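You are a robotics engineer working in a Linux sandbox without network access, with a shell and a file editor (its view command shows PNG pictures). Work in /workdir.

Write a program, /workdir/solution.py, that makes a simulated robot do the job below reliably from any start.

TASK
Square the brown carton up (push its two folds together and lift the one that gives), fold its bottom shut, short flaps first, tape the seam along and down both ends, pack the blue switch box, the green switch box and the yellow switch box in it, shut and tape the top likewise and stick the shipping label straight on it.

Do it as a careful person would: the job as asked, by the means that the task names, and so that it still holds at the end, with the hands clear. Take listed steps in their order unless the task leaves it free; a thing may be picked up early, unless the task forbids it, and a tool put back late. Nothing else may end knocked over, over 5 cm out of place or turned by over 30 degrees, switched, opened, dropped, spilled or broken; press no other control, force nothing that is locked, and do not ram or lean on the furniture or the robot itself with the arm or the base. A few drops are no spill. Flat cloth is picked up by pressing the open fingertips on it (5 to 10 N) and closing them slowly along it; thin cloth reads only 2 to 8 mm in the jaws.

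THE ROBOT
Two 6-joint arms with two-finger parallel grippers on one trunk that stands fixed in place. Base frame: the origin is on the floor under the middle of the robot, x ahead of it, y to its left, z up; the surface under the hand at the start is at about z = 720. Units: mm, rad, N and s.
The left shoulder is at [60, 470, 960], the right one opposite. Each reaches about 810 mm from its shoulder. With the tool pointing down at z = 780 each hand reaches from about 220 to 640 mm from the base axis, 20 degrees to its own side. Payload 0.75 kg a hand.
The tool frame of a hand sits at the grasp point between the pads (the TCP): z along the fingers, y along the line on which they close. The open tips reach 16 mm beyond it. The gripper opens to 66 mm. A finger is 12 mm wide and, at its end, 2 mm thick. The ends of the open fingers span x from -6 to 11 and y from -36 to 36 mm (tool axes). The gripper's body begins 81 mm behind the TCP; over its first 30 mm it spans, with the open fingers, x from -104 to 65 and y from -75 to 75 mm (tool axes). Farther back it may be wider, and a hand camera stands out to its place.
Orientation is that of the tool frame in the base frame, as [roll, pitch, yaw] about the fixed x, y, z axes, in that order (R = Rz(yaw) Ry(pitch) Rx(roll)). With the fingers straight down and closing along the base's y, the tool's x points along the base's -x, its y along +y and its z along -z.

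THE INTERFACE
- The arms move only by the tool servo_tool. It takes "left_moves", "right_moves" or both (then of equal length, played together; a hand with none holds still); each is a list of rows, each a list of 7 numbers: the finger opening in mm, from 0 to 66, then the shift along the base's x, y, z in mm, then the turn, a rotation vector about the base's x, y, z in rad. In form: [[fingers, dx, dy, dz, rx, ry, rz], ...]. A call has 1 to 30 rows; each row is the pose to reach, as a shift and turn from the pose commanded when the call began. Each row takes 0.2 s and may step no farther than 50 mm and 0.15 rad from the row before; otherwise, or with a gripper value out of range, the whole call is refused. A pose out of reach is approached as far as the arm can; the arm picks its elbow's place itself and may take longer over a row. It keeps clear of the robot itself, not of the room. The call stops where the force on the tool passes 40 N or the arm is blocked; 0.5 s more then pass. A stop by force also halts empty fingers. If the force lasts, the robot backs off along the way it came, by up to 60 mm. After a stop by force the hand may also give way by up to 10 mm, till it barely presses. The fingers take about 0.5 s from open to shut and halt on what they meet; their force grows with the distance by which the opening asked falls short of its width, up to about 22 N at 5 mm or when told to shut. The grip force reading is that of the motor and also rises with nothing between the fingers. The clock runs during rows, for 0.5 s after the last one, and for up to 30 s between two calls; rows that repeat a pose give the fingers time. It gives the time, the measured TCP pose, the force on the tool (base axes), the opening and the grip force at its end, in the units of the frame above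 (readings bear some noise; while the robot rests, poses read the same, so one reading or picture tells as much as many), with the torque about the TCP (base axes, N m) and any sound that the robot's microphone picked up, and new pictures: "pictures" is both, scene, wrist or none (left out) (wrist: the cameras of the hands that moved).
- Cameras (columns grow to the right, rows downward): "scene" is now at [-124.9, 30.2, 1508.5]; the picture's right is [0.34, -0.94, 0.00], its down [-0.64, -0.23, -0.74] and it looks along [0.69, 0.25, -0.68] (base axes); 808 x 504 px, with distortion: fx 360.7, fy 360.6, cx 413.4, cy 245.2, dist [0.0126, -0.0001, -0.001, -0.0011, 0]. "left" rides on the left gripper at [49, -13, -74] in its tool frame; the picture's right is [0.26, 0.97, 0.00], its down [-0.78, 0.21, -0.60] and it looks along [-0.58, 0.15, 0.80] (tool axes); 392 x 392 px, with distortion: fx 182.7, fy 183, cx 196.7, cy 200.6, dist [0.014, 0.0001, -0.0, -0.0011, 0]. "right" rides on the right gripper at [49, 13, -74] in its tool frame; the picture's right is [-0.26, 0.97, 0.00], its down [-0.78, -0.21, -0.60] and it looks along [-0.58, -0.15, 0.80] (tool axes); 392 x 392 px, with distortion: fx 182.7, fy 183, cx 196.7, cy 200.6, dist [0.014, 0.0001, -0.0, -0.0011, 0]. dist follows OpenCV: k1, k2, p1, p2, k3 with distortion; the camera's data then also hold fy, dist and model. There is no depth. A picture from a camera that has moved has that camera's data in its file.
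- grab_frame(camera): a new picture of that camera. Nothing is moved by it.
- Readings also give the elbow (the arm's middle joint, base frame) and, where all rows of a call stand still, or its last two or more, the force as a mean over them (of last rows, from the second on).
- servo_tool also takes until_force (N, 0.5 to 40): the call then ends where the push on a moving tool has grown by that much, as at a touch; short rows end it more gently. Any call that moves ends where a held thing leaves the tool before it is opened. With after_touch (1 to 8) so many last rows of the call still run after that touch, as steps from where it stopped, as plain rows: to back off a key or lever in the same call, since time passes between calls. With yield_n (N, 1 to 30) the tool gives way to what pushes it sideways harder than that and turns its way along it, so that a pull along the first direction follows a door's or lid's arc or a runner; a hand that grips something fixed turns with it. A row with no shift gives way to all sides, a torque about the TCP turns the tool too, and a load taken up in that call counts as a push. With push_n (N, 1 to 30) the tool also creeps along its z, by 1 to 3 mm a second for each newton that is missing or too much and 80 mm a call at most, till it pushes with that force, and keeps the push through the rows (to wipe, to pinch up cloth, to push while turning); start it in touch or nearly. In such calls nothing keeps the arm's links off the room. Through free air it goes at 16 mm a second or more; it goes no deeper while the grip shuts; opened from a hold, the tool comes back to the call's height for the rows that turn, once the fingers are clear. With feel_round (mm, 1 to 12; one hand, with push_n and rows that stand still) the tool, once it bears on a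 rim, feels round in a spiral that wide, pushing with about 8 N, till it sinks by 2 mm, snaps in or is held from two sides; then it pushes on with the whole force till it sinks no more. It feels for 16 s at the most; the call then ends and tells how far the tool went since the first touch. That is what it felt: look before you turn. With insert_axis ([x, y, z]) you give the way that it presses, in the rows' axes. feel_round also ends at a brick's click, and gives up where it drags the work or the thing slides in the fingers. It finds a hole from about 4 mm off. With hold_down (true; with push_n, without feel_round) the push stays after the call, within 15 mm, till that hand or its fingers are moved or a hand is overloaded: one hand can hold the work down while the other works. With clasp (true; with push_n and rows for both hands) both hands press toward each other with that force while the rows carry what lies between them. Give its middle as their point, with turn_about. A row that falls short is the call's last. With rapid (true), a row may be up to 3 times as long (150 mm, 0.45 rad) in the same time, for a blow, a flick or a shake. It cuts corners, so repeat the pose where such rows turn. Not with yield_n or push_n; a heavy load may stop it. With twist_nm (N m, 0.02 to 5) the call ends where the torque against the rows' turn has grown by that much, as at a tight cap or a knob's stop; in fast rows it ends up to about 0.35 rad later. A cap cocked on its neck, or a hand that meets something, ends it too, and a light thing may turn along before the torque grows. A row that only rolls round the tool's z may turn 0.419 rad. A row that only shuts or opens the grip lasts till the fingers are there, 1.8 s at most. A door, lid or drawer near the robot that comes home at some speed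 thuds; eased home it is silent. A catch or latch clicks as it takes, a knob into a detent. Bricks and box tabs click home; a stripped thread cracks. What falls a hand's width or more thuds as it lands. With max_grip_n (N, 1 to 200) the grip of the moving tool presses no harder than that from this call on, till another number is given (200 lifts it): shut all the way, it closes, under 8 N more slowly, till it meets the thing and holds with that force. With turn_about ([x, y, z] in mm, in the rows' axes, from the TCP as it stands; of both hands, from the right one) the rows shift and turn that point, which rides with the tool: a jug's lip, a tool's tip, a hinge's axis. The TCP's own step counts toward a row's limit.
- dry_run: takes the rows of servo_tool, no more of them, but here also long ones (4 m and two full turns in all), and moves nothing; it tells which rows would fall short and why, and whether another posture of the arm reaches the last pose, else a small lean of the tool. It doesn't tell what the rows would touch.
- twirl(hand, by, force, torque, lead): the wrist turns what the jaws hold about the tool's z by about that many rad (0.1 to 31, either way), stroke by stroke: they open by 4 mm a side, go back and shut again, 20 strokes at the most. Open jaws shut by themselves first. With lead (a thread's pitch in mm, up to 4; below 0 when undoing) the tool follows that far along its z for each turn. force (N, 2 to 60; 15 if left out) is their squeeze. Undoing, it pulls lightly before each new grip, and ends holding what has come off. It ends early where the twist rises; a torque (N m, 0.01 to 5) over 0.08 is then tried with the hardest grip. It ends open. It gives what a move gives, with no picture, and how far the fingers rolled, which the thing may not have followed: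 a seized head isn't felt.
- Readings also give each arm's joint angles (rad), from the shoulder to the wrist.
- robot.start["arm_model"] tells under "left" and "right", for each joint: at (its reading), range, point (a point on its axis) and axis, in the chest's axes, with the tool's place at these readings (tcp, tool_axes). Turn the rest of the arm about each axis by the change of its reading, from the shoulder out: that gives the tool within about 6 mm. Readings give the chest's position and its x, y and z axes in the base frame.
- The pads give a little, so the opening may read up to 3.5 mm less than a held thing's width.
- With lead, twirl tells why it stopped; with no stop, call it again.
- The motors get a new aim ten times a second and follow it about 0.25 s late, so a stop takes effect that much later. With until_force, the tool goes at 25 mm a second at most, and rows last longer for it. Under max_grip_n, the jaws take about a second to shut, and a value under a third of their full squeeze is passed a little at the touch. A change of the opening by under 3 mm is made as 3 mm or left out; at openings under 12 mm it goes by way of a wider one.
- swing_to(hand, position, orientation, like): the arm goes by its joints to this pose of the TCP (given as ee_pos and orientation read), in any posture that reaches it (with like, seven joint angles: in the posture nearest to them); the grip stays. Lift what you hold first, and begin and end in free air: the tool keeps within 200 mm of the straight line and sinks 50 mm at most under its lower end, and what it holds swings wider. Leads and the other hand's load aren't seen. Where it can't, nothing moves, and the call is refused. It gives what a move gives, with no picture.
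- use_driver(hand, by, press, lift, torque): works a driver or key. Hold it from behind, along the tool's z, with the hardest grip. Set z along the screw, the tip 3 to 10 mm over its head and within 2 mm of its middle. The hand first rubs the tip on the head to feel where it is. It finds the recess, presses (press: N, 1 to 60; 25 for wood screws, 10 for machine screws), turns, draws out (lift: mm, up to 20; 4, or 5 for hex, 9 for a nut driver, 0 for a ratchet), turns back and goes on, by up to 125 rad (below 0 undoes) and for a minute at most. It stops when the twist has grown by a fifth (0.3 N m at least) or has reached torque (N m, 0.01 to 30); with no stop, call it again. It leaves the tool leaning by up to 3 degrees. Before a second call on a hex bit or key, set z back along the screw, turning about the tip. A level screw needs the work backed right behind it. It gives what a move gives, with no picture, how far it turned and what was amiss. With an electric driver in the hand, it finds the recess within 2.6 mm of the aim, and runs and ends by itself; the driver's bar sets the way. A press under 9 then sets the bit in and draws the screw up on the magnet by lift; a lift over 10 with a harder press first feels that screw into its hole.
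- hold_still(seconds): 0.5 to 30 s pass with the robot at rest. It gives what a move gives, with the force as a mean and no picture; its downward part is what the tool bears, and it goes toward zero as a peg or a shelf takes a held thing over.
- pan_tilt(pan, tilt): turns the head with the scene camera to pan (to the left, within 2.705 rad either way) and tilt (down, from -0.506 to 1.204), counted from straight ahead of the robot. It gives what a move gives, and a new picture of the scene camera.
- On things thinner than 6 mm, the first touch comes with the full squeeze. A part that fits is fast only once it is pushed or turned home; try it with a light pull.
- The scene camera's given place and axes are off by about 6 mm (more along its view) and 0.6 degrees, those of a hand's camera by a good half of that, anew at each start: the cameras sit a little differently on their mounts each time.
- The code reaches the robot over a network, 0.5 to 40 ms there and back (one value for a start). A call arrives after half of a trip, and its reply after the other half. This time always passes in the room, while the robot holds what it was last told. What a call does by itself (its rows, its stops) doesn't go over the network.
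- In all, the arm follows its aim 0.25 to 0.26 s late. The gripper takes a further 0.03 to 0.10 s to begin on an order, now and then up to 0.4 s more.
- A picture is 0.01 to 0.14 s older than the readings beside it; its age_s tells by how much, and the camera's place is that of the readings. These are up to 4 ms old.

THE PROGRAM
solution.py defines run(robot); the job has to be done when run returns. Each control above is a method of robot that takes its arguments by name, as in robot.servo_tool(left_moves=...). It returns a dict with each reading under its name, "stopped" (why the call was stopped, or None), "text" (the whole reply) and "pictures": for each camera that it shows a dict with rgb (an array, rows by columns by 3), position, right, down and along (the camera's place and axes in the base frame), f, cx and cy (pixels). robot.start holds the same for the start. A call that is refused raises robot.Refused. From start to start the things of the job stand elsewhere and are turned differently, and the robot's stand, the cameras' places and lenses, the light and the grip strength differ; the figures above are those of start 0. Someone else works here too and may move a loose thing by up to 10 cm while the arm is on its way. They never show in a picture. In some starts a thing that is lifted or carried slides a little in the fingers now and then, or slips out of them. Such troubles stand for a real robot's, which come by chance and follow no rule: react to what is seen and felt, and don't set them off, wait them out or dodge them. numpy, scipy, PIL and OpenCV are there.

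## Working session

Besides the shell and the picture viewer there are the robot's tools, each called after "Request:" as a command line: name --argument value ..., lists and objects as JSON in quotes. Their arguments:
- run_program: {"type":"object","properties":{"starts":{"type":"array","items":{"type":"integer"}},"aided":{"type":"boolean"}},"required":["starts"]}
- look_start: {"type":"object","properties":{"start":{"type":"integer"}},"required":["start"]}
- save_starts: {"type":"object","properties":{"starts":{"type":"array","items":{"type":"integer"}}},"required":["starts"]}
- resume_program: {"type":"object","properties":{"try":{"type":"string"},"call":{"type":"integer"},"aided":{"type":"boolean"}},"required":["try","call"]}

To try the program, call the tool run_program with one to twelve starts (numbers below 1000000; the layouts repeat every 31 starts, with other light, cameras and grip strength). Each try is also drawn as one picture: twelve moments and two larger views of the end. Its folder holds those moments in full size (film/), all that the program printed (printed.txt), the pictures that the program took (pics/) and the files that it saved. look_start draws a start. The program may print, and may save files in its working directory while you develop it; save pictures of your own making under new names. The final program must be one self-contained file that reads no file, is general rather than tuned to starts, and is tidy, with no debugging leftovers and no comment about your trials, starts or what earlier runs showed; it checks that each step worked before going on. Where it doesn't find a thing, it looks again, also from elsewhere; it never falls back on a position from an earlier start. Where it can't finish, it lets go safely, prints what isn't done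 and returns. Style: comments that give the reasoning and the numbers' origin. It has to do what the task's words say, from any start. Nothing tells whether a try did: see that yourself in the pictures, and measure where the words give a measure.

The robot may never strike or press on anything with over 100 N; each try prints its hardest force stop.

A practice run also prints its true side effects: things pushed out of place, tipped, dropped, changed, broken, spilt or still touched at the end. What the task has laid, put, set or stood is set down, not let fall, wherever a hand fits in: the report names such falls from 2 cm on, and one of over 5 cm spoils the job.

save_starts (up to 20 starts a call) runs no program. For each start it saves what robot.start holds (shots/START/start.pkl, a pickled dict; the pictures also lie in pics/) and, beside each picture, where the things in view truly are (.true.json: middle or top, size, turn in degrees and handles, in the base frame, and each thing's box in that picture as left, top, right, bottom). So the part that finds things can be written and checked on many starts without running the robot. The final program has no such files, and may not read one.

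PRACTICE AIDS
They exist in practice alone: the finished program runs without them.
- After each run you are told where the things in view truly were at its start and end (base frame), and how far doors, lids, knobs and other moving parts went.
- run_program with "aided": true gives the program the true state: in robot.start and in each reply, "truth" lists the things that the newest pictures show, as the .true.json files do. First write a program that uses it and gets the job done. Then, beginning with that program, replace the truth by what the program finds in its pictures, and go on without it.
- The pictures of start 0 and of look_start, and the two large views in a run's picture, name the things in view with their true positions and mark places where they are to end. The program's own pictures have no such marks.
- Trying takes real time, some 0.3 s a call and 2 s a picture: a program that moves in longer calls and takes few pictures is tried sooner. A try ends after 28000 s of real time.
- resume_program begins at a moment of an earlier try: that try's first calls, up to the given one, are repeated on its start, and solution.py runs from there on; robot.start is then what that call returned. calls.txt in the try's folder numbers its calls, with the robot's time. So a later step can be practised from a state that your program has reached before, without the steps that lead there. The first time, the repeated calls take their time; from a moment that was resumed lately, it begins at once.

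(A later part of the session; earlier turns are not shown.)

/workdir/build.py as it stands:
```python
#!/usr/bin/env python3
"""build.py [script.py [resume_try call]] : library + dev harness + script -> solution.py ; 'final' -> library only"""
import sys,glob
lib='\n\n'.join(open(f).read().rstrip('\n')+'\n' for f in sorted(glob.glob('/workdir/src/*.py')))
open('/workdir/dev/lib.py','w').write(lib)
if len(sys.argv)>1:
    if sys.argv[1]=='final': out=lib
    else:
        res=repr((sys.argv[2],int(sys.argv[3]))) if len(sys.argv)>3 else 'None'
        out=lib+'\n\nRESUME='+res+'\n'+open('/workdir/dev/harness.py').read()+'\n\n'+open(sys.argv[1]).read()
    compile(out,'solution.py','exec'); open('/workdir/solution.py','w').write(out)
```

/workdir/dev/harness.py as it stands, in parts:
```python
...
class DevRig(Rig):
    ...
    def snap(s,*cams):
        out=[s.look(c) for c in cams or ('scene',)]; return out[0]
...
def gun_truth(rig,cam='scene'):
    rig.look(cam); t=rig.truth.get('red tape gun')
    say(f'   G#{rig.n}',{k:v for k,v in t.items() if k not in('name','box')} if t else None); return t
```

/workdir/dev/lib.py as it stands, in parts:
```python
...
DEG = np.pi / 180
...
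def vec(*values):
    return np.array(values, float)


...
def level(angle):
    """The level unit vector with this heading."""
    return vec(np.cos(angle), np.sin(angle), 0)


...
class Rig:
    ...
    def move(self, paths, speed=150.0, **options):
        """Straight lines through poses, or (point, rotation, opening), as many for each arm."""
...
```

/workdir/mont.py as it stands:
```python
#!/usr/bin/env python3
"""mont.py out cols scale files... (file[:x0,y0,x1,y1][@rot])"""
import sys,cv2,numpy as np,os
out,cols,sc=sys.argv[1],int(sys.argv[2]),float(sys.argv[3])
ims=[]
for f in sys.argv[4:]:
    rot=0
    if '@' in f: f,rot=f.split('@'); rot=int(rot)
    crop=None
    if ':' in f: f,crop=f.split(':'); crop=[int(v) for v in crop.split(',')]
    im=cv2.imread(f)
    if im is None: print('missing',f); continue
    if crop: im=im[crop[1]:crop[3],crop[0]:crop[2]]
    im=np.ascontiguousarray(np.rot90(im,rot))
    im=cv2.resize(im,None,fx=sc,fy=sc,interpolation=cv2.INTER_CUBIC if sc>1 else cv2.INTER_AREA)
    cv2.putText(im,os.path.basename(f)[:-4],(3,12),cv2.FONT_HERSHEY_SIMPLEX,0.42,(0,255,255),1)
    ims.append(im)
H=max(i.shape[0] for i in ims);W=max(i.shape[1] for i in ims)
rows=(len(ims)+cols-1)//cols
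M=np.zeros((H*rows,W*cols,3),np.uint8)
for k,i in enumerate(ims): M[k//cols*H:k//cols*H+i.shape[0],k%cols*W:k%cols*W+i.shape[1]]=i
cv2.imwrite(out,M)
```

```bash
cd /workdir; d=runs/019_start1; cut -c1-200 $d/log.txt | sed "s/'size': [^]]*], //"; python3 mont.py v/a.png 4 1.1 $(ls $d/c*_left.png | sed 's/$/:40,0,392,300@2/') $(ls $d/c*_scene.png | sed 's/$/:300,60,652,360/')
```

```text
#59 t79.0 r tip[ 386.1 -402.5  968.8] e[-0.3  0.4  1.8] a[ 0.3 -0.5 -0.1] F[ 0.6 -0.6 -5.6] w21.7 
[ 0.2 -0.   1.9  0.   1.3  0.3] [  4.4  63.2 151.8 169.2 138.8 124.2]
#60 t83.3 r tip[ 573.4 -237.5 1004.2] e[-0.6 -0.8 -0.8] a[-0.3  0.  -0. ] F[-5.3 -0.5 -3.4] w21.7 
   G#61 {'centre': [571.0, -249.0, 954.0], 'yaw': 162.0, 'tilt': 92, 'foot_top_z': [788.0, 1119.0], 'handles': [[578.0, -254.0, 1048.0]], 'n': 61}
#63 t88.2 l tip[373.7 -21.9 822.6] e[-6.3 -2.  -0.3] a[ 0.4  0.1 -0.3] F[-1.5  3.3  0.5] w66.0 
#64 t89.4 l tip[378.  -17.5 750. ] e[-2.   2.4  2. ] a[-0.1  0.5  0.4] F[-0.7  2.5  2.7] w66.0 
#65 t90.4 l tip[378.1 -19.5 731.8] e[-1.7  0.5 -1.2] a[-0.2  1.1  0.2] F[-5.8  8.4 20.6] w65.9 
#66 t91.9 r tip[ 574.7 -237.3  929.6] e[ 0.8 -0.6 -0.4] a[-0.   0.2  0.1] F[-3.8  0.8 -2.4] w21.7 
#68 t92.8 r tip[ 574.7 -237.2  918.9] e[ 0.7 -0.5 -1.2] a[0.  0.2 0.2] F[-3.6 -0.6 -1.7] w21.7 
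#69 t93.5 r tip[ 575.9 -237.3  918.7] e[ 1.9 -0.5  3.5] a[0.6 0.5 0.2] F[-2.8 -1.  -0.1] w21.7 
#70 t94.3 r tip[ 577.4 -238.6  915.7] e[ 3.3 -1.8  0.5] a[ 0.9  1.8 -0.3] F[0.1 0.4 5.4] w21.7 
   G#71 {'centre': [572.0, -249.0, 865.0], 'yaw': 160.0, 'tilt': 93, 'foot_top_z': [698.0, 1031.0], 'handles': [[583.0, -256.0, 959.0]], 'n': 71}
#73 t95.2 r tip[ 559.2 -234.9  916.5] e[-0.1 -0.8  1.4] a[ 0.4  1.5 -0.1] F[ 3.6 -0.2 -3.8] w21.7 
   G#74 {'centre': [555.0, -247.0, 866.0], 'yaw': 162.0, 'tilt': 92, 'foot_top_z': [699.0, 1032.0], 'handles': [[565.0, -252.0, 960.0]], 'n': 74}
#76 t96.6 r tip[ 536.4 -231.4  916.4] e[ 1.6 -1.6  1.3] a[ 0.4  1.8 -0.2] F[ 3.9 -0.1 -0.8] w21.7 
   G#77 {'centre': [531.0, -243.0, 865.0], 'yaw': 163.0, 'tilt': 92, 'foot_top_z': [699.0, 1031.0], 'handles': [[542.0, -249.0, 959.0]], 'n': 77}
#79 t98.5 r tip[ 487.3 -222.3  916.5] e[ 1.8 -1.2  1.4] a[ 0.3  1.8 -0.3] F[ 2.9 -0.2 -1.3] w21.7 
   G#80 {'centre': [482.0, -234.0, 865.0], 'yaw': 163.0, 'tilt': 92, 'foot_top_z': [699.0, 1031.0], 'handles': [[492.0, -239.0, 960.0]], 'n': 80}
#82 t100.7 r tip[ 436.8 -214.1  916. ] e[ 0.5 -1.7  1. ] a[ 0.3  2.1 -0.2] F[ 3.1  0.  -0.7] w21.7 
   G#83 {'centre': [432.0, -226.0, 865.0], 'yaw': 163.0, 'tilt': 92, 'foot_top_z': [699.0, 1031.0], 'handles': [[443.0, -231.0, 959.0]], 'n': 83}
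real time 53 cpu 1
```

View /workdir/v/a.png

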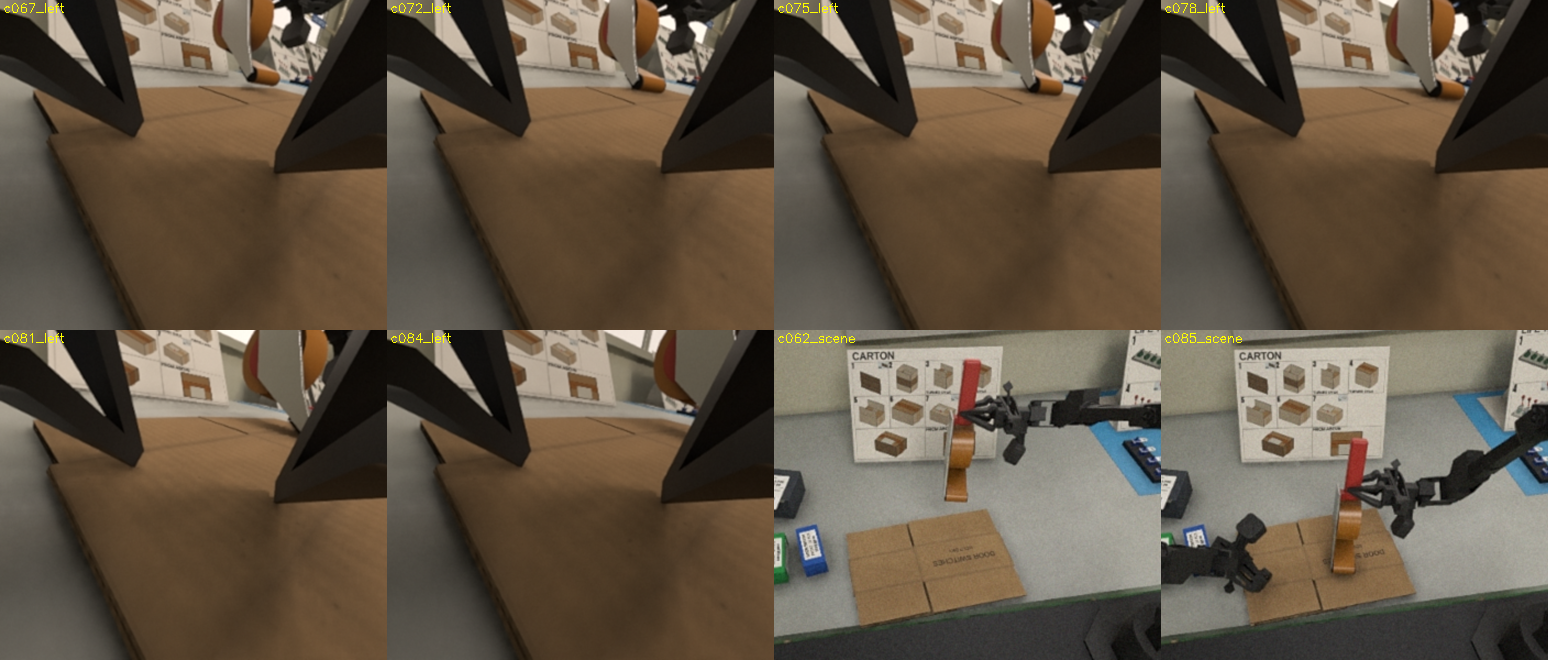

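```bash
cd /workdir; cat > dev/s4.py <<'E'
ROLLER=vec(-183.5,-37,8)
def gpose(c,t,phi):
    u=-Z*np.cos(phi*DEG)+t*np.sin(phi*DEG); w=np.cross(Z,t); R=np.column_stack([-u,np.cross(w,u),-w]); return c-R@ROLLER,R
def main(rig):
    L,A=rig.arms; t=level(170*DEG)
    c=vec(490,-230,733+12)+140*t
    for s,h,phi in ((20,15,15),(50,30,15),(50,30,40),(60,40,60),(60,50,80),(60,120,60)):
        rig.move({A:[gpose(c+s*t+h*Z,t,phi)]},60); gun_truth(rig,'right'); rig.snap('left'); rig.snap()
E
python3 build.py dev/s4.py 019_start1 85
```

```text
(no output)
```

Request:
resume_program --try "019_start1" --call 85 --aided true

```text
start 1: the program ran to its end; ended at 113 s after 24 calls; force stops 0; side effects: ship carton left is still touched; ship gun is still touched; picture: runs/020_start1/film.png
truly, at the start (base frame, mm): blue switch box middle [446.0, 123.0, 743.0], turned 10.0 degrees; brown carton inside top [331.0, -77.0, 803.0], turned -87.0 degrees; green switch box middle [434.0, 207.0, 743.0], turned 2.0 degrees; yellow switch box middle [428.0, 296.0, 743.0], turned 9.0 degrees; shipping label middle [609.0, 221.0, 795.0], turned -105.0 degrees; brown carton left wall middle [373.0, -44.0, 728.0], turned to 2.0 degrees (shut 90.0, open 0.0); brown carton left bottom flap middle [286.0, -49.0, 728.0], turned to 0.0 degrees (shut 90.0, open 0.0); brown carton front bottom flap middle [284.0, -80.0, 722.0], turned to 0.0 degrees (shut 90.0, open 0.0); brown carton left top flap middle [461.0, -39.0, 728.0], turned to 0.0 degrees (shut 90.0, open 0.0); brown carton front top flap middle [466.0, -69.0, 722.0], turned to 0.0 degrees (shut 90.0, open 0.0); brown carton back wall middle [385.0, -234.0, 731.0], turned to 178.0 degrees (shut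 90.0, open 0.0); brown carton back bottom flap middle [293.0, -239.0, 731.0], turned to 0.0 degrees (shut 90.0, open 0.0); brown carton back top flap middle [476.0, -229.0, 731.0], turned to 0.0 degrees (shut 90.0, open 0.0); label feeder middle [634.0, 214.0, 757.0], turned -105.0 degrees
truly, at the end (base frame, mm): brown carton middle [380.0, -83.0, 722.0], turned -87.0 degrees; blue switch box middle [446.0, 123.0, 743.0], turned 10.0 degrees; brown carton inside top [335.0, -85.0, 803.0], turned -87.0 degrees; green switch box middle [434.0, 207.0, 743.0], turned 2.0 degrees; yellow switch box middle [428.0, 296.0, 743.0], turned 9.0 degrees; shipping label middle [609.0, 221.0, 795.0], turned -105.0 degrees; brown carton left wall middle [378.0, -53.0, 728.0], turned to 2.0 degrees (shut 90.0, open 0.0); red tape gun middle [431.0, -226.0, 886.0], turned 170.0 degrees; brown carton left bottom flap middle [291.0, -58.0, 728.0], turned to 0.0 degrees (shut 90.0, open 0.0); brown carton left top flap middle [466.0, -48.0, 728.0], turned to 0.0 degrees (shut 90.0, open 0.0); brown carton front bottom flap middle [289.0, -88.0, 722.0], turned to 0.1 degrees (shut 90.0, open 0.0); brown carton front top flap middle [471.0, -78.0, 722.0], turned to 0.1 degrees (shut 90.0, open 0.0); brown carton back top flap middle [480.0, -237.0, 731.0], turned to 0.4 degrees (shut 90.0, open 0.0); brown carton back wall middle [389.0, -242.0, 731.0], turned to 178.0 degrees (shut 90.0, open 0.0); brown carton back bottom flap middle [298.0, -248.0, 731.0], turned to 0.0 degrees (shut 90.0, open 0.0); label feeder middle [634.0, 214.0, 757.0], turned -105.0 degrees
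truly, parts that move: brown carton left wall turns from 90 (shut) to 0 (open) degrees: 2 at the start, 2 to 2 on the way, 2 at the end; brown carton left bottom flap turns from 90 (shut) to 0 (open) degrees: 0 at the start, 0 to 0 on the way, 0 at the end; brown carton front bottom flap turns from 90 (shut) to 0 (open) degrees: 0 at the start, 0 to 0.1 on the way, 0.1 at the end; brown carton left top flap turns from 90 (shut) to 0 (open) degrees: 0 at the start, 0 to 0 on the way, 0 at the end; brown carton front top flap turns from 90 (shut) to 0 (open) degrees: 0 at the start, 0 to 0.1 on the way, 0.1 at the end; brown carton back wall turns from 90 (shut) to 0 (open) degrees: 178 at the start, 178 to 178 on the way, 178 at the end; brown carton back bottom flap turns from 90 (shut) to 0 (open) degrees: 0 at the start, 0 to 0 on the way, 0 at the end; brown carton back top flap turns from 90 (shut) to 0 (open) degrees: 0 at the start, 0 to 0.5 on the way, 0.4 at the end
```

```bash
cd /workdir; d=runs/020_start1; cut -c1-200 $d/log.txt | sed "s/'size': [^]]*], //"; python3 mont.py v/a.png 6 1.3 $(ls $d/c*_right.png | sed 's/$/:80,192,300,392@2/') $(ls $d/c*_scene.png | sed 's/$/:360,130,580,340/')
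```

```text
#86 t101.9 r tip[ 416.8 -210.2  932.1] e[ 0.4 -1.3  2. ] a[-0.  -0.4  0.1] F[ 2.6 -0.7 -6.8] w21.7 
   G#87 {'centre': [413.0, -222.0, 881.0], 'yaw': 162.0, 'tilt': 92, 'foot_top_z': [715.0, 1046.0], 'handles': [[420.0, -227.0, 975.0]], 'n': 87}
#90 t103.1 r tip[ 386.4 -203.8  945.7] e[-0.5 -0.1  0.7] a[-0.2 -0.3  0.1] F[ 2.3 -0.1 -7. ] w21.7 
   G#91 {'centre': [383.0, -216.0, 894.0], 'yaw': 163.0, 'tilt': 92, 'foot_top_z': [729.0, 1060.0], 'handles': [[390.0, -221.0, 989.0]], 'n': 91}
#94 t105.7 r tip[ 448.9 -214.5  892. ] e[-1.   0.3 -1.7] a[-0.2 -0.7  0.2] F[-2.9 -0.8 -2.4] w21.7 
   G#95 {'centre': [424.0, -222.0, 844.0], 'yaw': 167.0, 'tilt': 92, 'foot_top_z': [685.0, 1003.0], 'handles': [[469.0, -234.0, 927.0]], 'n': 95}
#98 t107.9 r tip[ 477.  -222.9  851.9] e[ 5.5 -4.2  5.7] a[ 0.9 -0.4 -1. ] F[-0.1  0.   6.2] w21.7 
   G#99 {'centre': [437.0, -227.0, 813.0], 'yaw': 166.0, 'tilt': 92, 'foot_top_z': [682.0, 945.0], 'handles': [[508.0, -246.0, 875.0]], 'n': 99}
#102 t110.1 r tip[ 490.2 -226.8  811.5] e[ 8.8 -6.4 20.1] a[ 2.2  1.4 -0.9] F[-8.7 -5.9 28.6] w23.5 
   G#103 {'centre': [434.0, -228.0, 795.0], 'yaw': 167.0, 'tilt': 90, 'foot_top_z': [732.0, 858.0], 'handles': [[525.0, -249.0, 812.0]], 'n': 103}
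#106 t113.2 r tip[ 472.  -218.7  926.9] e[ 0.9 -0.2  0.8] a[ 0.1 -1.6  0.5] F[ 3.7  0.4 -6.4] w21.7 
   G#107 {'centre': [431.0, -226.0, 886.0], 'yaw': 170.0, 'tilt': 90, 'foot_top_z': [754.0, 1019.0], 'handles': [[501.0, -239.0, 950.0]], 'n': 107}
real time 38 cpu 1
```

View /workdir/v/a.png

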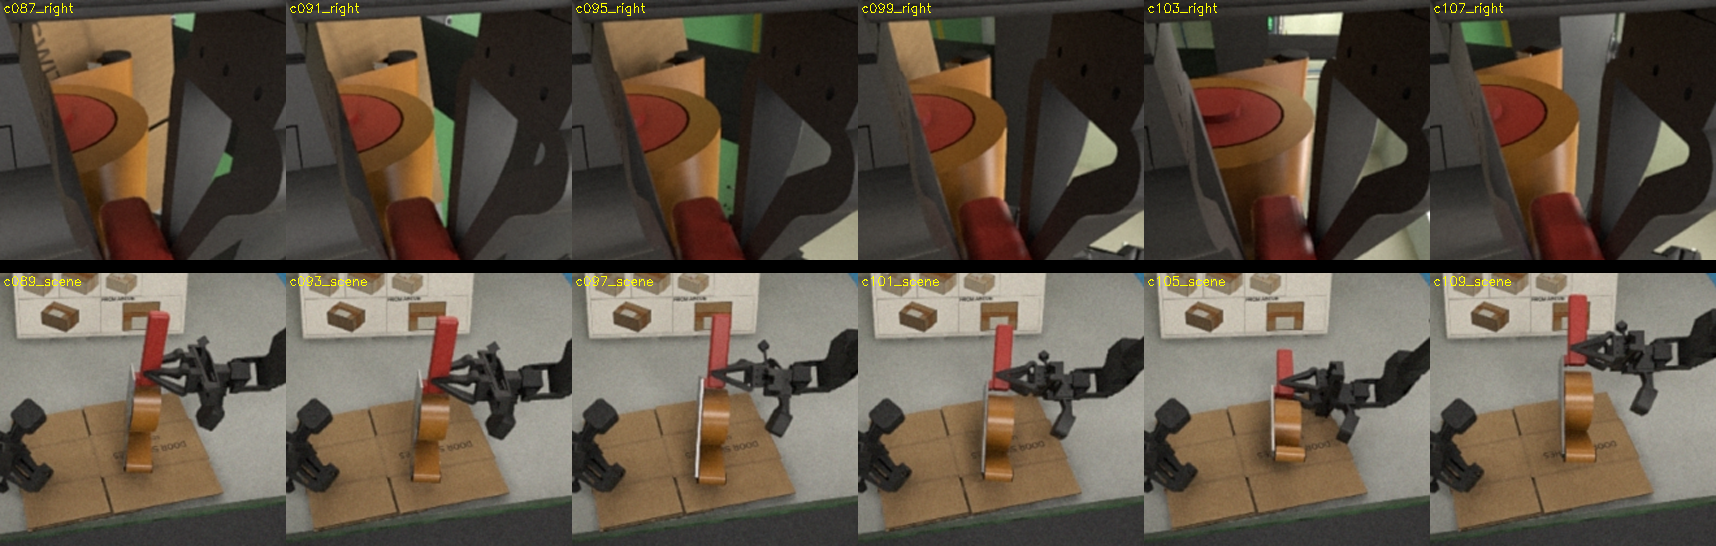

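```bash
cd /workdir; ls; ls src dev runs; wc -l src/*.py dev/*.py; cat build.py
```

```text
build.py
dev
mont.py
pics
runs
shots
show.sh
solution.py
src
start0
summ.py
v
dev:
__pycache__
bot.py
cam.py
fit.py
harness.py
kin.py
lib.py
off.py
plot.py
s1.py
s2.py
s3.py
s4.py
study.pkl
study.py
study2.py
study3.py
study4.py
study5.py
t_cal.py
t_cal2.py
t_find.py
t_give.py
t_give2.py
t_views.py
truth0.py

runs:
002_start1
004_start15
005_start15
006_start1
006_start15
006_start26
007_start15
008_start15
008_start3
009_start1
009_start10
009_start26
010_start1
011_start1
012_start1
013_start1
014_start1
015_start1
016_start1
017_start1
018_start1
019_start1
020_start1

src:
a_geom.py
b_arm.py
c_vision.py
d_things.py
e_find.py
f_survey.py
   138 src/a_geom.py
   188 src/b_arm.py
   189 src/c_vision.py
    50 src/d_things.py
    78 src/e_find.py
    87 src/f_survey.py
    83 dev/bot.py
    42 dev/cam.py
    95 dev/fit.py
    79 dev/harness.py
    56 dev/kin.py
   740 dev/lib.py
    21 dev/off.py
    18 dev/plot.py
    10 dev/s1.py
    22 dev/s2.py
     9 dev/s3.py
     8 dev/s4.py
    17 dev/study.py
    27 dev/study2.py
    35 dev/study3.py
    13 dev/study4.py
    17 dev/study5.py
    20 dev/t_cal.py
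    33 dev/t_cal2.py
     8 dev/t_find.py
    29 dev/t_give.py
     3 dev/t_give2.py
    57 dev/t_views.py
    13 dev/truth0.py
  2185 total
#!/usr/bin/env python3
"""build.py [script.py [resume_try call]] : library + dev harness + script -> solution.py ; 'final' -> library only"""
import sys,glob
lib='\n\n'.join(open(f).read().rstrip('\n')+'\n' for f in sorted(glob.glob('/workdir/src/*.py')))
open('/workdir/dev/lib.py','w').write(lib)
if len(sys.argv)>1:
    if sys.argv[1]=='final': out=lib
    else:
        res=repr((sys.argv[2],int(sys.argv[3]))) if len(sys.argv)>3 else 'None'
        out=lib+'\n\nRESUME='+res+'\n'+open('/workdir/dev/harness.py').read()+'\n\n'+open(sys.argv[1]).read()
    compile(out,'solution.py','exec'); open('/workdir/solution.py','w').write(out)
```

```bash
cd /workdir; cat src/a_geom.py src/b_arm.py
```

```text
import cv2
import numpy as np
from scipy.spatial.transform import Rotation

cv2.setNumThreads(1)

# ----------------------------------------------------------------------------------------------
# Geometry.  Millimetres, radians and newtons in the base frame; a pose is (point, rotation).
# ----------------------------------------------------------------------------------------------
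X, Y, Z = np.eye(3)
DEG = np.pi / 180
BENCH = 720.0                      # height of the bench top


def vec(*values):
    return np.array(values, float)


def norm(v):
    return float(np.linalg.norm(v))


def unit(v):
    return np.asarray(v, float) / norm(v)


def wrap(angle, period=2 * np.pi):
    return (angle + period / 2) % period - period / 2


def rot_x(a):
    c, s = np.cos(a), np.sin(a)
    return np.array([[1, 0, 0], [0, c, -s], [0, s, c]])


def rot_y(a):
    c, s = np.cos(a), np.sin(a)
    return np.array([[c, 0, s], [0, 1, 0], [-s, 0, c]])


def rot_z(a):
    c, s = np.cos(a), np.sin(a)
    return np.array([[c, -s, 0], [s, c, 0], [0, 0, 1]])


def from_rotvec(v):
    return cv2.Rodrigues(np.asarray(v, float))[0]


def to_rotvec(R):
    return Rotation.from_matrix(R).as_rotvec()


def from_rpy(rpy):
    return rot_z(rpy[2]) @ rot_y(rpy[1]) @ rot_x(rpy[0])


def heading(v):
    return float(np.arctan2(v[1], v[0]))


def level(angle):
    """The level unit vector with this heading."""
    return vec(np.cos(angle), np.sin(angle), 0)


def compose(a, b):
    return a[0] + a[1] @ b[0], a[1] @ b[1]


def invert(a):
    return -a[1].T @ a[0], a[1].T


# ----------------------------------------------------------------------------------------------
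# The arms.  Link lengths and joint ranges are those of robot.start["arm_model"].
# ----------------------------------------------------------------------------------------------
SIDE = {"left": 1, "right": -1}
UPPER_ARM, FOREARM, HAND = vec(59.55, 0, 300), 300.0, 199.7
JOINT_LOW = vec(-3.054, -1.815, 0.035, -3.054, -1.833, -3.054)
JOINT_HIGH = vec(3.054, 1.222, 3.107, 3.054, 2.199, 3.054)
TOOL_IN_LINK = np.array([[0, 0, 1.0], [0, 1, 0], [-1, 0, 0]])
TIP = vec(2.5, 0, 16)              # middle of the shut fingers' ends, tool frame


def aim(azimuth, dip, roll=0.0):
    """Tool rotation, from degrees: the fingers point to azimuth and dip below the level; without
    roll they close level and the hand's camera hangs underneath."""
    return rot_z(azimuth * DEG) @ rot_y(dip * DEG) @ rot_x(roll * DEG) @ TOOL_IN_LINK


def shoulder(side):
    return vec(60, 470 * SIDE[side], 960)


def chain(side, q):
    """TCP, tool rotation, and a point on and the direction of each joint's axis."""
    s, base = -SIDE[side], shoulder(side)
    waist = rot_z(s * q[0])
    upper = waist @ rot_y(q[1])
    fore = upper @ rot_y(q[2] - np.pi / 2)
    rolled = fore @ rot_x(s * q[3])
    hand = rolled @ rot_y(q[4])
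    elbow = base + upper @ UPPER_ARM
    wrist = elbow + fore[:, 0] * FOREARM
    points = np.array([base, base, elbow, wrist, wrist, wrist])
    axes = np.array([s * Z, waist[:, 1], waist[:, 1], s * fore[:, 0], rolled[:, 1], s * hand[:, 0]])
    return wrist + hand[:, 0] * HAND, hand @ rot_x(s * q[5]) @ TOOL_IN_LINK, points, axes


def forward(side, q):
    return chain(side, q)[:2]


def inverse(side, p, R, near=None):
    """Elbow-up joint angles for a pose, in the wrist posture nearest to `near`; None out of reach."""
    s, upper = -SIDE[side], norm(UPPER_ARM)
    w = p - R[:, 2] * HAND - shoulder(side)
    d = norm(w)
    if not 30 < d < upper + FOREARM - 0.01:
        return None
    kink = np.arctan2(UPPER_ARM[0], UPPER_ARM[2])
    lift = np.arctan2(np.hypot(w[0], w[1]), w[2]) - kink \
        - np.arccos((upper ** 2 + d ** 2 - FOREARM ** 2) / (2 * upper * d))
    bend = np.pi + kink - np.arccos((upper ** 2 + FOREARM ** 2 - d ** 2) / (2 * upper * FOREARM))
    M = (rot_z(heading(w)) @ rot_y(lift + bend - np.pi / 2)).T @ R @ TOOL_IN_LINK.T
    twist, roll = s * np.arctan2(M[1, 0], -M[2, 0]), s * np.arctan2(M[0, 1], M[0, 2])
    pitch = np.arccos(np.clip(M[0, 0], -1, 1))
    q = vec(s * heading(w), lift, bend, twist, pitch, roll)
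    if near is None:
        return q
    flipped = vec(*q[:3], wrap(twist + np.pi), -pitch, wrap(roll + np.pi))
    return min(q, flipped, key=lambda c: np.abs(c - near).sum())


def joint_room(q):
    """How far the joints are from their nearest end; below 0 if the pose cannot be taken."""
    return -1.0 if q is None else float(np.minimum(q - JOINT_LOW, JOINT_HIGH - q).min())
# The joints are springs with dry friction.  Both were measured from commanded against read
# angles in free air; the link masses (kg) are those that explain the sag.
GIVE = vec(11.5, 5.0, 4.2, 12.0, 7.0, 12.0) * 1e-3     # rad for each N m
STICK = vec(1.5, 3.5, 7.0, 3.5, 3.5, 3.0) * 1e-3       # rad by which a moving joint trails
STICK_PER_NM = vec(0, 2.9, 0, 0, 0, 0) * 1e-3
OPEN = 66.0


class Failed(Exception):
    """A step did not work and cannot be put right."""


class Arm:
    """One arm, in true coordinates: the readings' errors are constant joint offsets, which the
    survey finds, and sag and friction are added to each command beforehand."""

    def __init__(self, rig, side):
        self.rig, self.side = rig, side
        self.offset = np.zeros(6)          # true joint angles less those read
        self.mount = np.zeros(6)           # true camera place less the given one, tool frame
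        self.goal = self.read()            # true joint angles last aimed at
        self.sent = forward(side, self.goal)   # the pose that the controller holds
        self.sense = np.zeros(6)           # which way each joint last moved, -1 to 1
        self.trim = np.zeros(6)            # correction found by settle()
        self.opening = OPEN
        self.load = None                   # (kg, centre in the tool frame) of a held thing

    def read(self):
        return np.delete(np.array(self.rig.reading[self.side + "_joint angles"], float), 2)

    @property
    def pose(self):
        return forward(self.side, self.read() + self.offset)

    @property
    def target(self):
        return forward(self.side, self.goal)

    @property
    def tip(self):
        p, R = self.pose
        return p + R @ TIP

    @property
    def force(self):
        return np.array(self.rig.reading[self.side + "_ft_force"], float)

    @property
    def width(self):
        return float(self.rig.reading[self.side + "_grip_width"])

    def command(self, q, sense, push):
        """The pose to ask for so that the joints come to q and the tool pushes with `push`."""
        p, R, points, axes = chain(self.side, q)
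        weights = [(0.25, 0.3 * points[1] + 0.7 * points[2], 2), (0.33, 0.4 * points[2] + 0.6 * points[3], 3),
                   (0.48, points[3] + R @ vec(-10, 0, 90), 6)]
        if self.load:
            weights.append((self.load[0], p + R @ self.load[1], 6))
        torque = np.zeros(6)
        for kg, centre, joints in weights:
            torque[:joints] += (np.cross(centre - points, -9.81 * kg * Z) * axes).sum(1)[:joints] / 1000
        pushing = (np.cross(p + R @ TIP - points, push) * axes).sum(1) / 1000
        lead = (STICK + STICK_PER_NM * np.abs(torque)) * sense + GIVE * (pushing - torque) + self.trim
        return forward(self.side, np.clip(q - self.offset + lead, JOINT_LOW + 0.003, JOINT_HIGH - 0.003))

    def solve(self, p, R, near=None):
        q = inverse(self.side, np.asarray(p, float), R, self.goal if near is None else near)
        if q is None or joint_room(q - self.offset) < 0:
            raise Failed(f"the {self.side} hand cannot reach {np.round(p)}")
        return q


class Rig:
    """The robot: both arms, played together, and the cameras."""

    def __init__(self, robot):
        self.robot, self.reading = robot, robot.start
        self.left, self.right = Arm(self, "left"), Arm(self, "right")
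        self.arms = (self.left, self.right)
        self.head = np.zeros(6)            # true place of the scene camera less the given one

    def call(self, name, **arguments):
        reply = getattr(self.robot, name)(**arguments)
        if "left_joint angles" in reply:
            self.reading = reply
        return reply

    def play(self, rows, push=None, rest=0, **options):
        """Play rows of (joint angles, opening), as many for each arm.  False if the robot stopped."""
        plans = {}
        for arm, steps in rows.items():
            force = np.zeros(3) if push is None else np.asarray(push.get(arm, np.zeros(3)), float)
            q_before, sense, plans[arm] = arm.goal, arm.sense, []
            for q, opening in list(steps) + [steps[-1]] * rest:
                sense = np.clip(sense + (q - q_before) / 0.002, -1, 1)
                plans[arm].append((q, opening, sense, arm.command(q, sense, force)))
                q_before = q
        plans = self._within_step_limits(plans)
        count = len(next(iter(plans.values())))
        for first in range(0, count, 30):
            moves = {arm.side + "_moves": [
                [float(opening), *map(float, p - arm.sent[0]), *map(float, to_rotvec(R @ arm.sent[1].T))]
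                for _, opening, _, (p, R) in plan[first:first + 30]] for arm, plan in plans.items()}
            stopped = self.call("servo_tool", **moves, **options)["stopped"]
            for arm, plan in plans.items():
                arm.goal, arm.opening, arm.sense, arm.sent = plan[first:first + 30][-1]
                if stopped:
                    arm.goal, arm.sent = arm.read() + arm.offset, forward(arm.side, arm.read())
                    arm.sense, arm.trim = np.zeros(6), np.zeros(6)
            if stopped:
                return False
        return True

    @staticmethod
    def _within_step_limits(plans):
        """Split any row that the added corrections made longer than servo_tool allows."""
        result = {arm: [] for arm in plans}
        before = {arm: arm.sent for arm in plans}
        for row in zip(*plans.values()):
            steps = {arm: (entry[3][0] - before[arm][0], to_rotvec(entry[3][1] @ before[arm][1].T))
                     for arm, entry in zip(plans, row)}
            parts = 1 + int(max(max(norm(d) / 48, norm(v) / 0.14) for d, v in steps.values()))
            for arm, entry in zip(plans, row):
                (p, R), (d, v) = before[arm], steps[arm]
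                result[arm] += [(*entry[:3], (p + d * k / parts, from_rotvec(v * k / parts) @ R))
                                for k in range(1, parts + 1)]
                before[arm] = entry[3]
        return result

    def move(self, paths, speed=150.0, **options):
        """Straight lines through poses, or (point, rotation, opening), as many for each arm."""
        rows = {arm: [] for arm in paths}
        now = {arm: (*arm.target, arm.opening, arm.goal) for arm in paths}
        for stage in zip(*paths.values()):
            legs = {arm: (np.asarray(to[0], float) - now[arm][0], to_rotvec(to[1] @ now[arm][1].T))
                    for arm, to in zip(paths, stage)}
            # A row lasts 0.2 s; a turn counts as the way of a point 250 mm from its axis.
            count = max(1, *(int(np.ceil(max(norm(d), 250 * norm(v)) / (0.2 * speed) - 0.01))
                             for d, v in legs.values()))
            for arm, to in zip(paths, stage):
                (p, R, opening, q), (d, v) = now[arm], legs[arm]
                opening = to[2] if len(to) > 2 else opening
                for k in range(1, count + 1):
                    q = arm.solve(p + d * k / count, from_rotvec(v * k / count) @ R, q)
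                    rows[arm].append((q, opening))
                now[arm] = (p + d, to[1], opening, q)
        return self.play(rows, **options)

    def swing(self, goals, **options):
        """Go by the joints to these angles: the way for large changes of posture."""
        count = 1
        for arm, q in goals.items():
            arm.trim = np.zeros(6)
            way = [forward(arm.side, arm.goal + (q - arm.goal) * k / 8) for k in range(9)]
            count = max(count, *(int(np.ceil(8 * max(norm(b[0] - a[0]) / 42, norm(to_rotvec(b[1] @ a[1].T)) / 0.13)))
                                 for a, b in zip(way, way[1:])), int(np.abs(q - arm.goal).max() / 0.15))
        return self.play({arm: [(arm.goal + (q - arm.goal) * k / count, arm.opening) for k in range(1, count + 1)]
                          for arm, q in goals.items()}, **options)

    def settle(self, *arms, within=1.5):
        """In free air, work off what is left of the arms' error."""
        for _ in range(3):
            off = [arm for arm in arms if norm(arm.pose[0] - arm.target[0]) > within]
            if not off:
                return
            for arm in off:
                error = arm.goal - arm.read() - arm.offset
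                wrong = np.abs(error) > 0.0012
                short = wrong & (error * arm.sense >= 0)
                arm.trim = np.clip(arm.trim + np.where(short, error, 0.5 * error * wrong), -0.02, 0.02)
                arm.sense = np.where(wrong, np.sign(error), arm.sense)
            self.play({arm: [(arm.goal, arm.opening)] for arm in off})

    def grip(self, arm, opening, **options):
        return self.play({arm: [(arm.goal, opening)]}, **options)

    def resync(self, arm):
        """servo_tool's rows count from a pose that it does not tell; swing_to sets that pose."""
        p, R = arm.command(arm.goal, arm.sense, np.zeros(3))
        self.call("swing_to", hand=arm.side, position=[float(v) for v in p],
                  orientation=[float(v) for v in Rotation.from_matrix(R).as_euler("xyz")],
                  like=[float(v) for v in np.insert(arm.goal - arm.offset, 2, 0)])
        arm.sent = (p, R)

    def look(self, name="scene"):
        """A new picture, with its camera where it truly is."""
        picture = self.call("grab_frame", camera=name)["pictures"][name]
        return Camera(picture, self, name)
```

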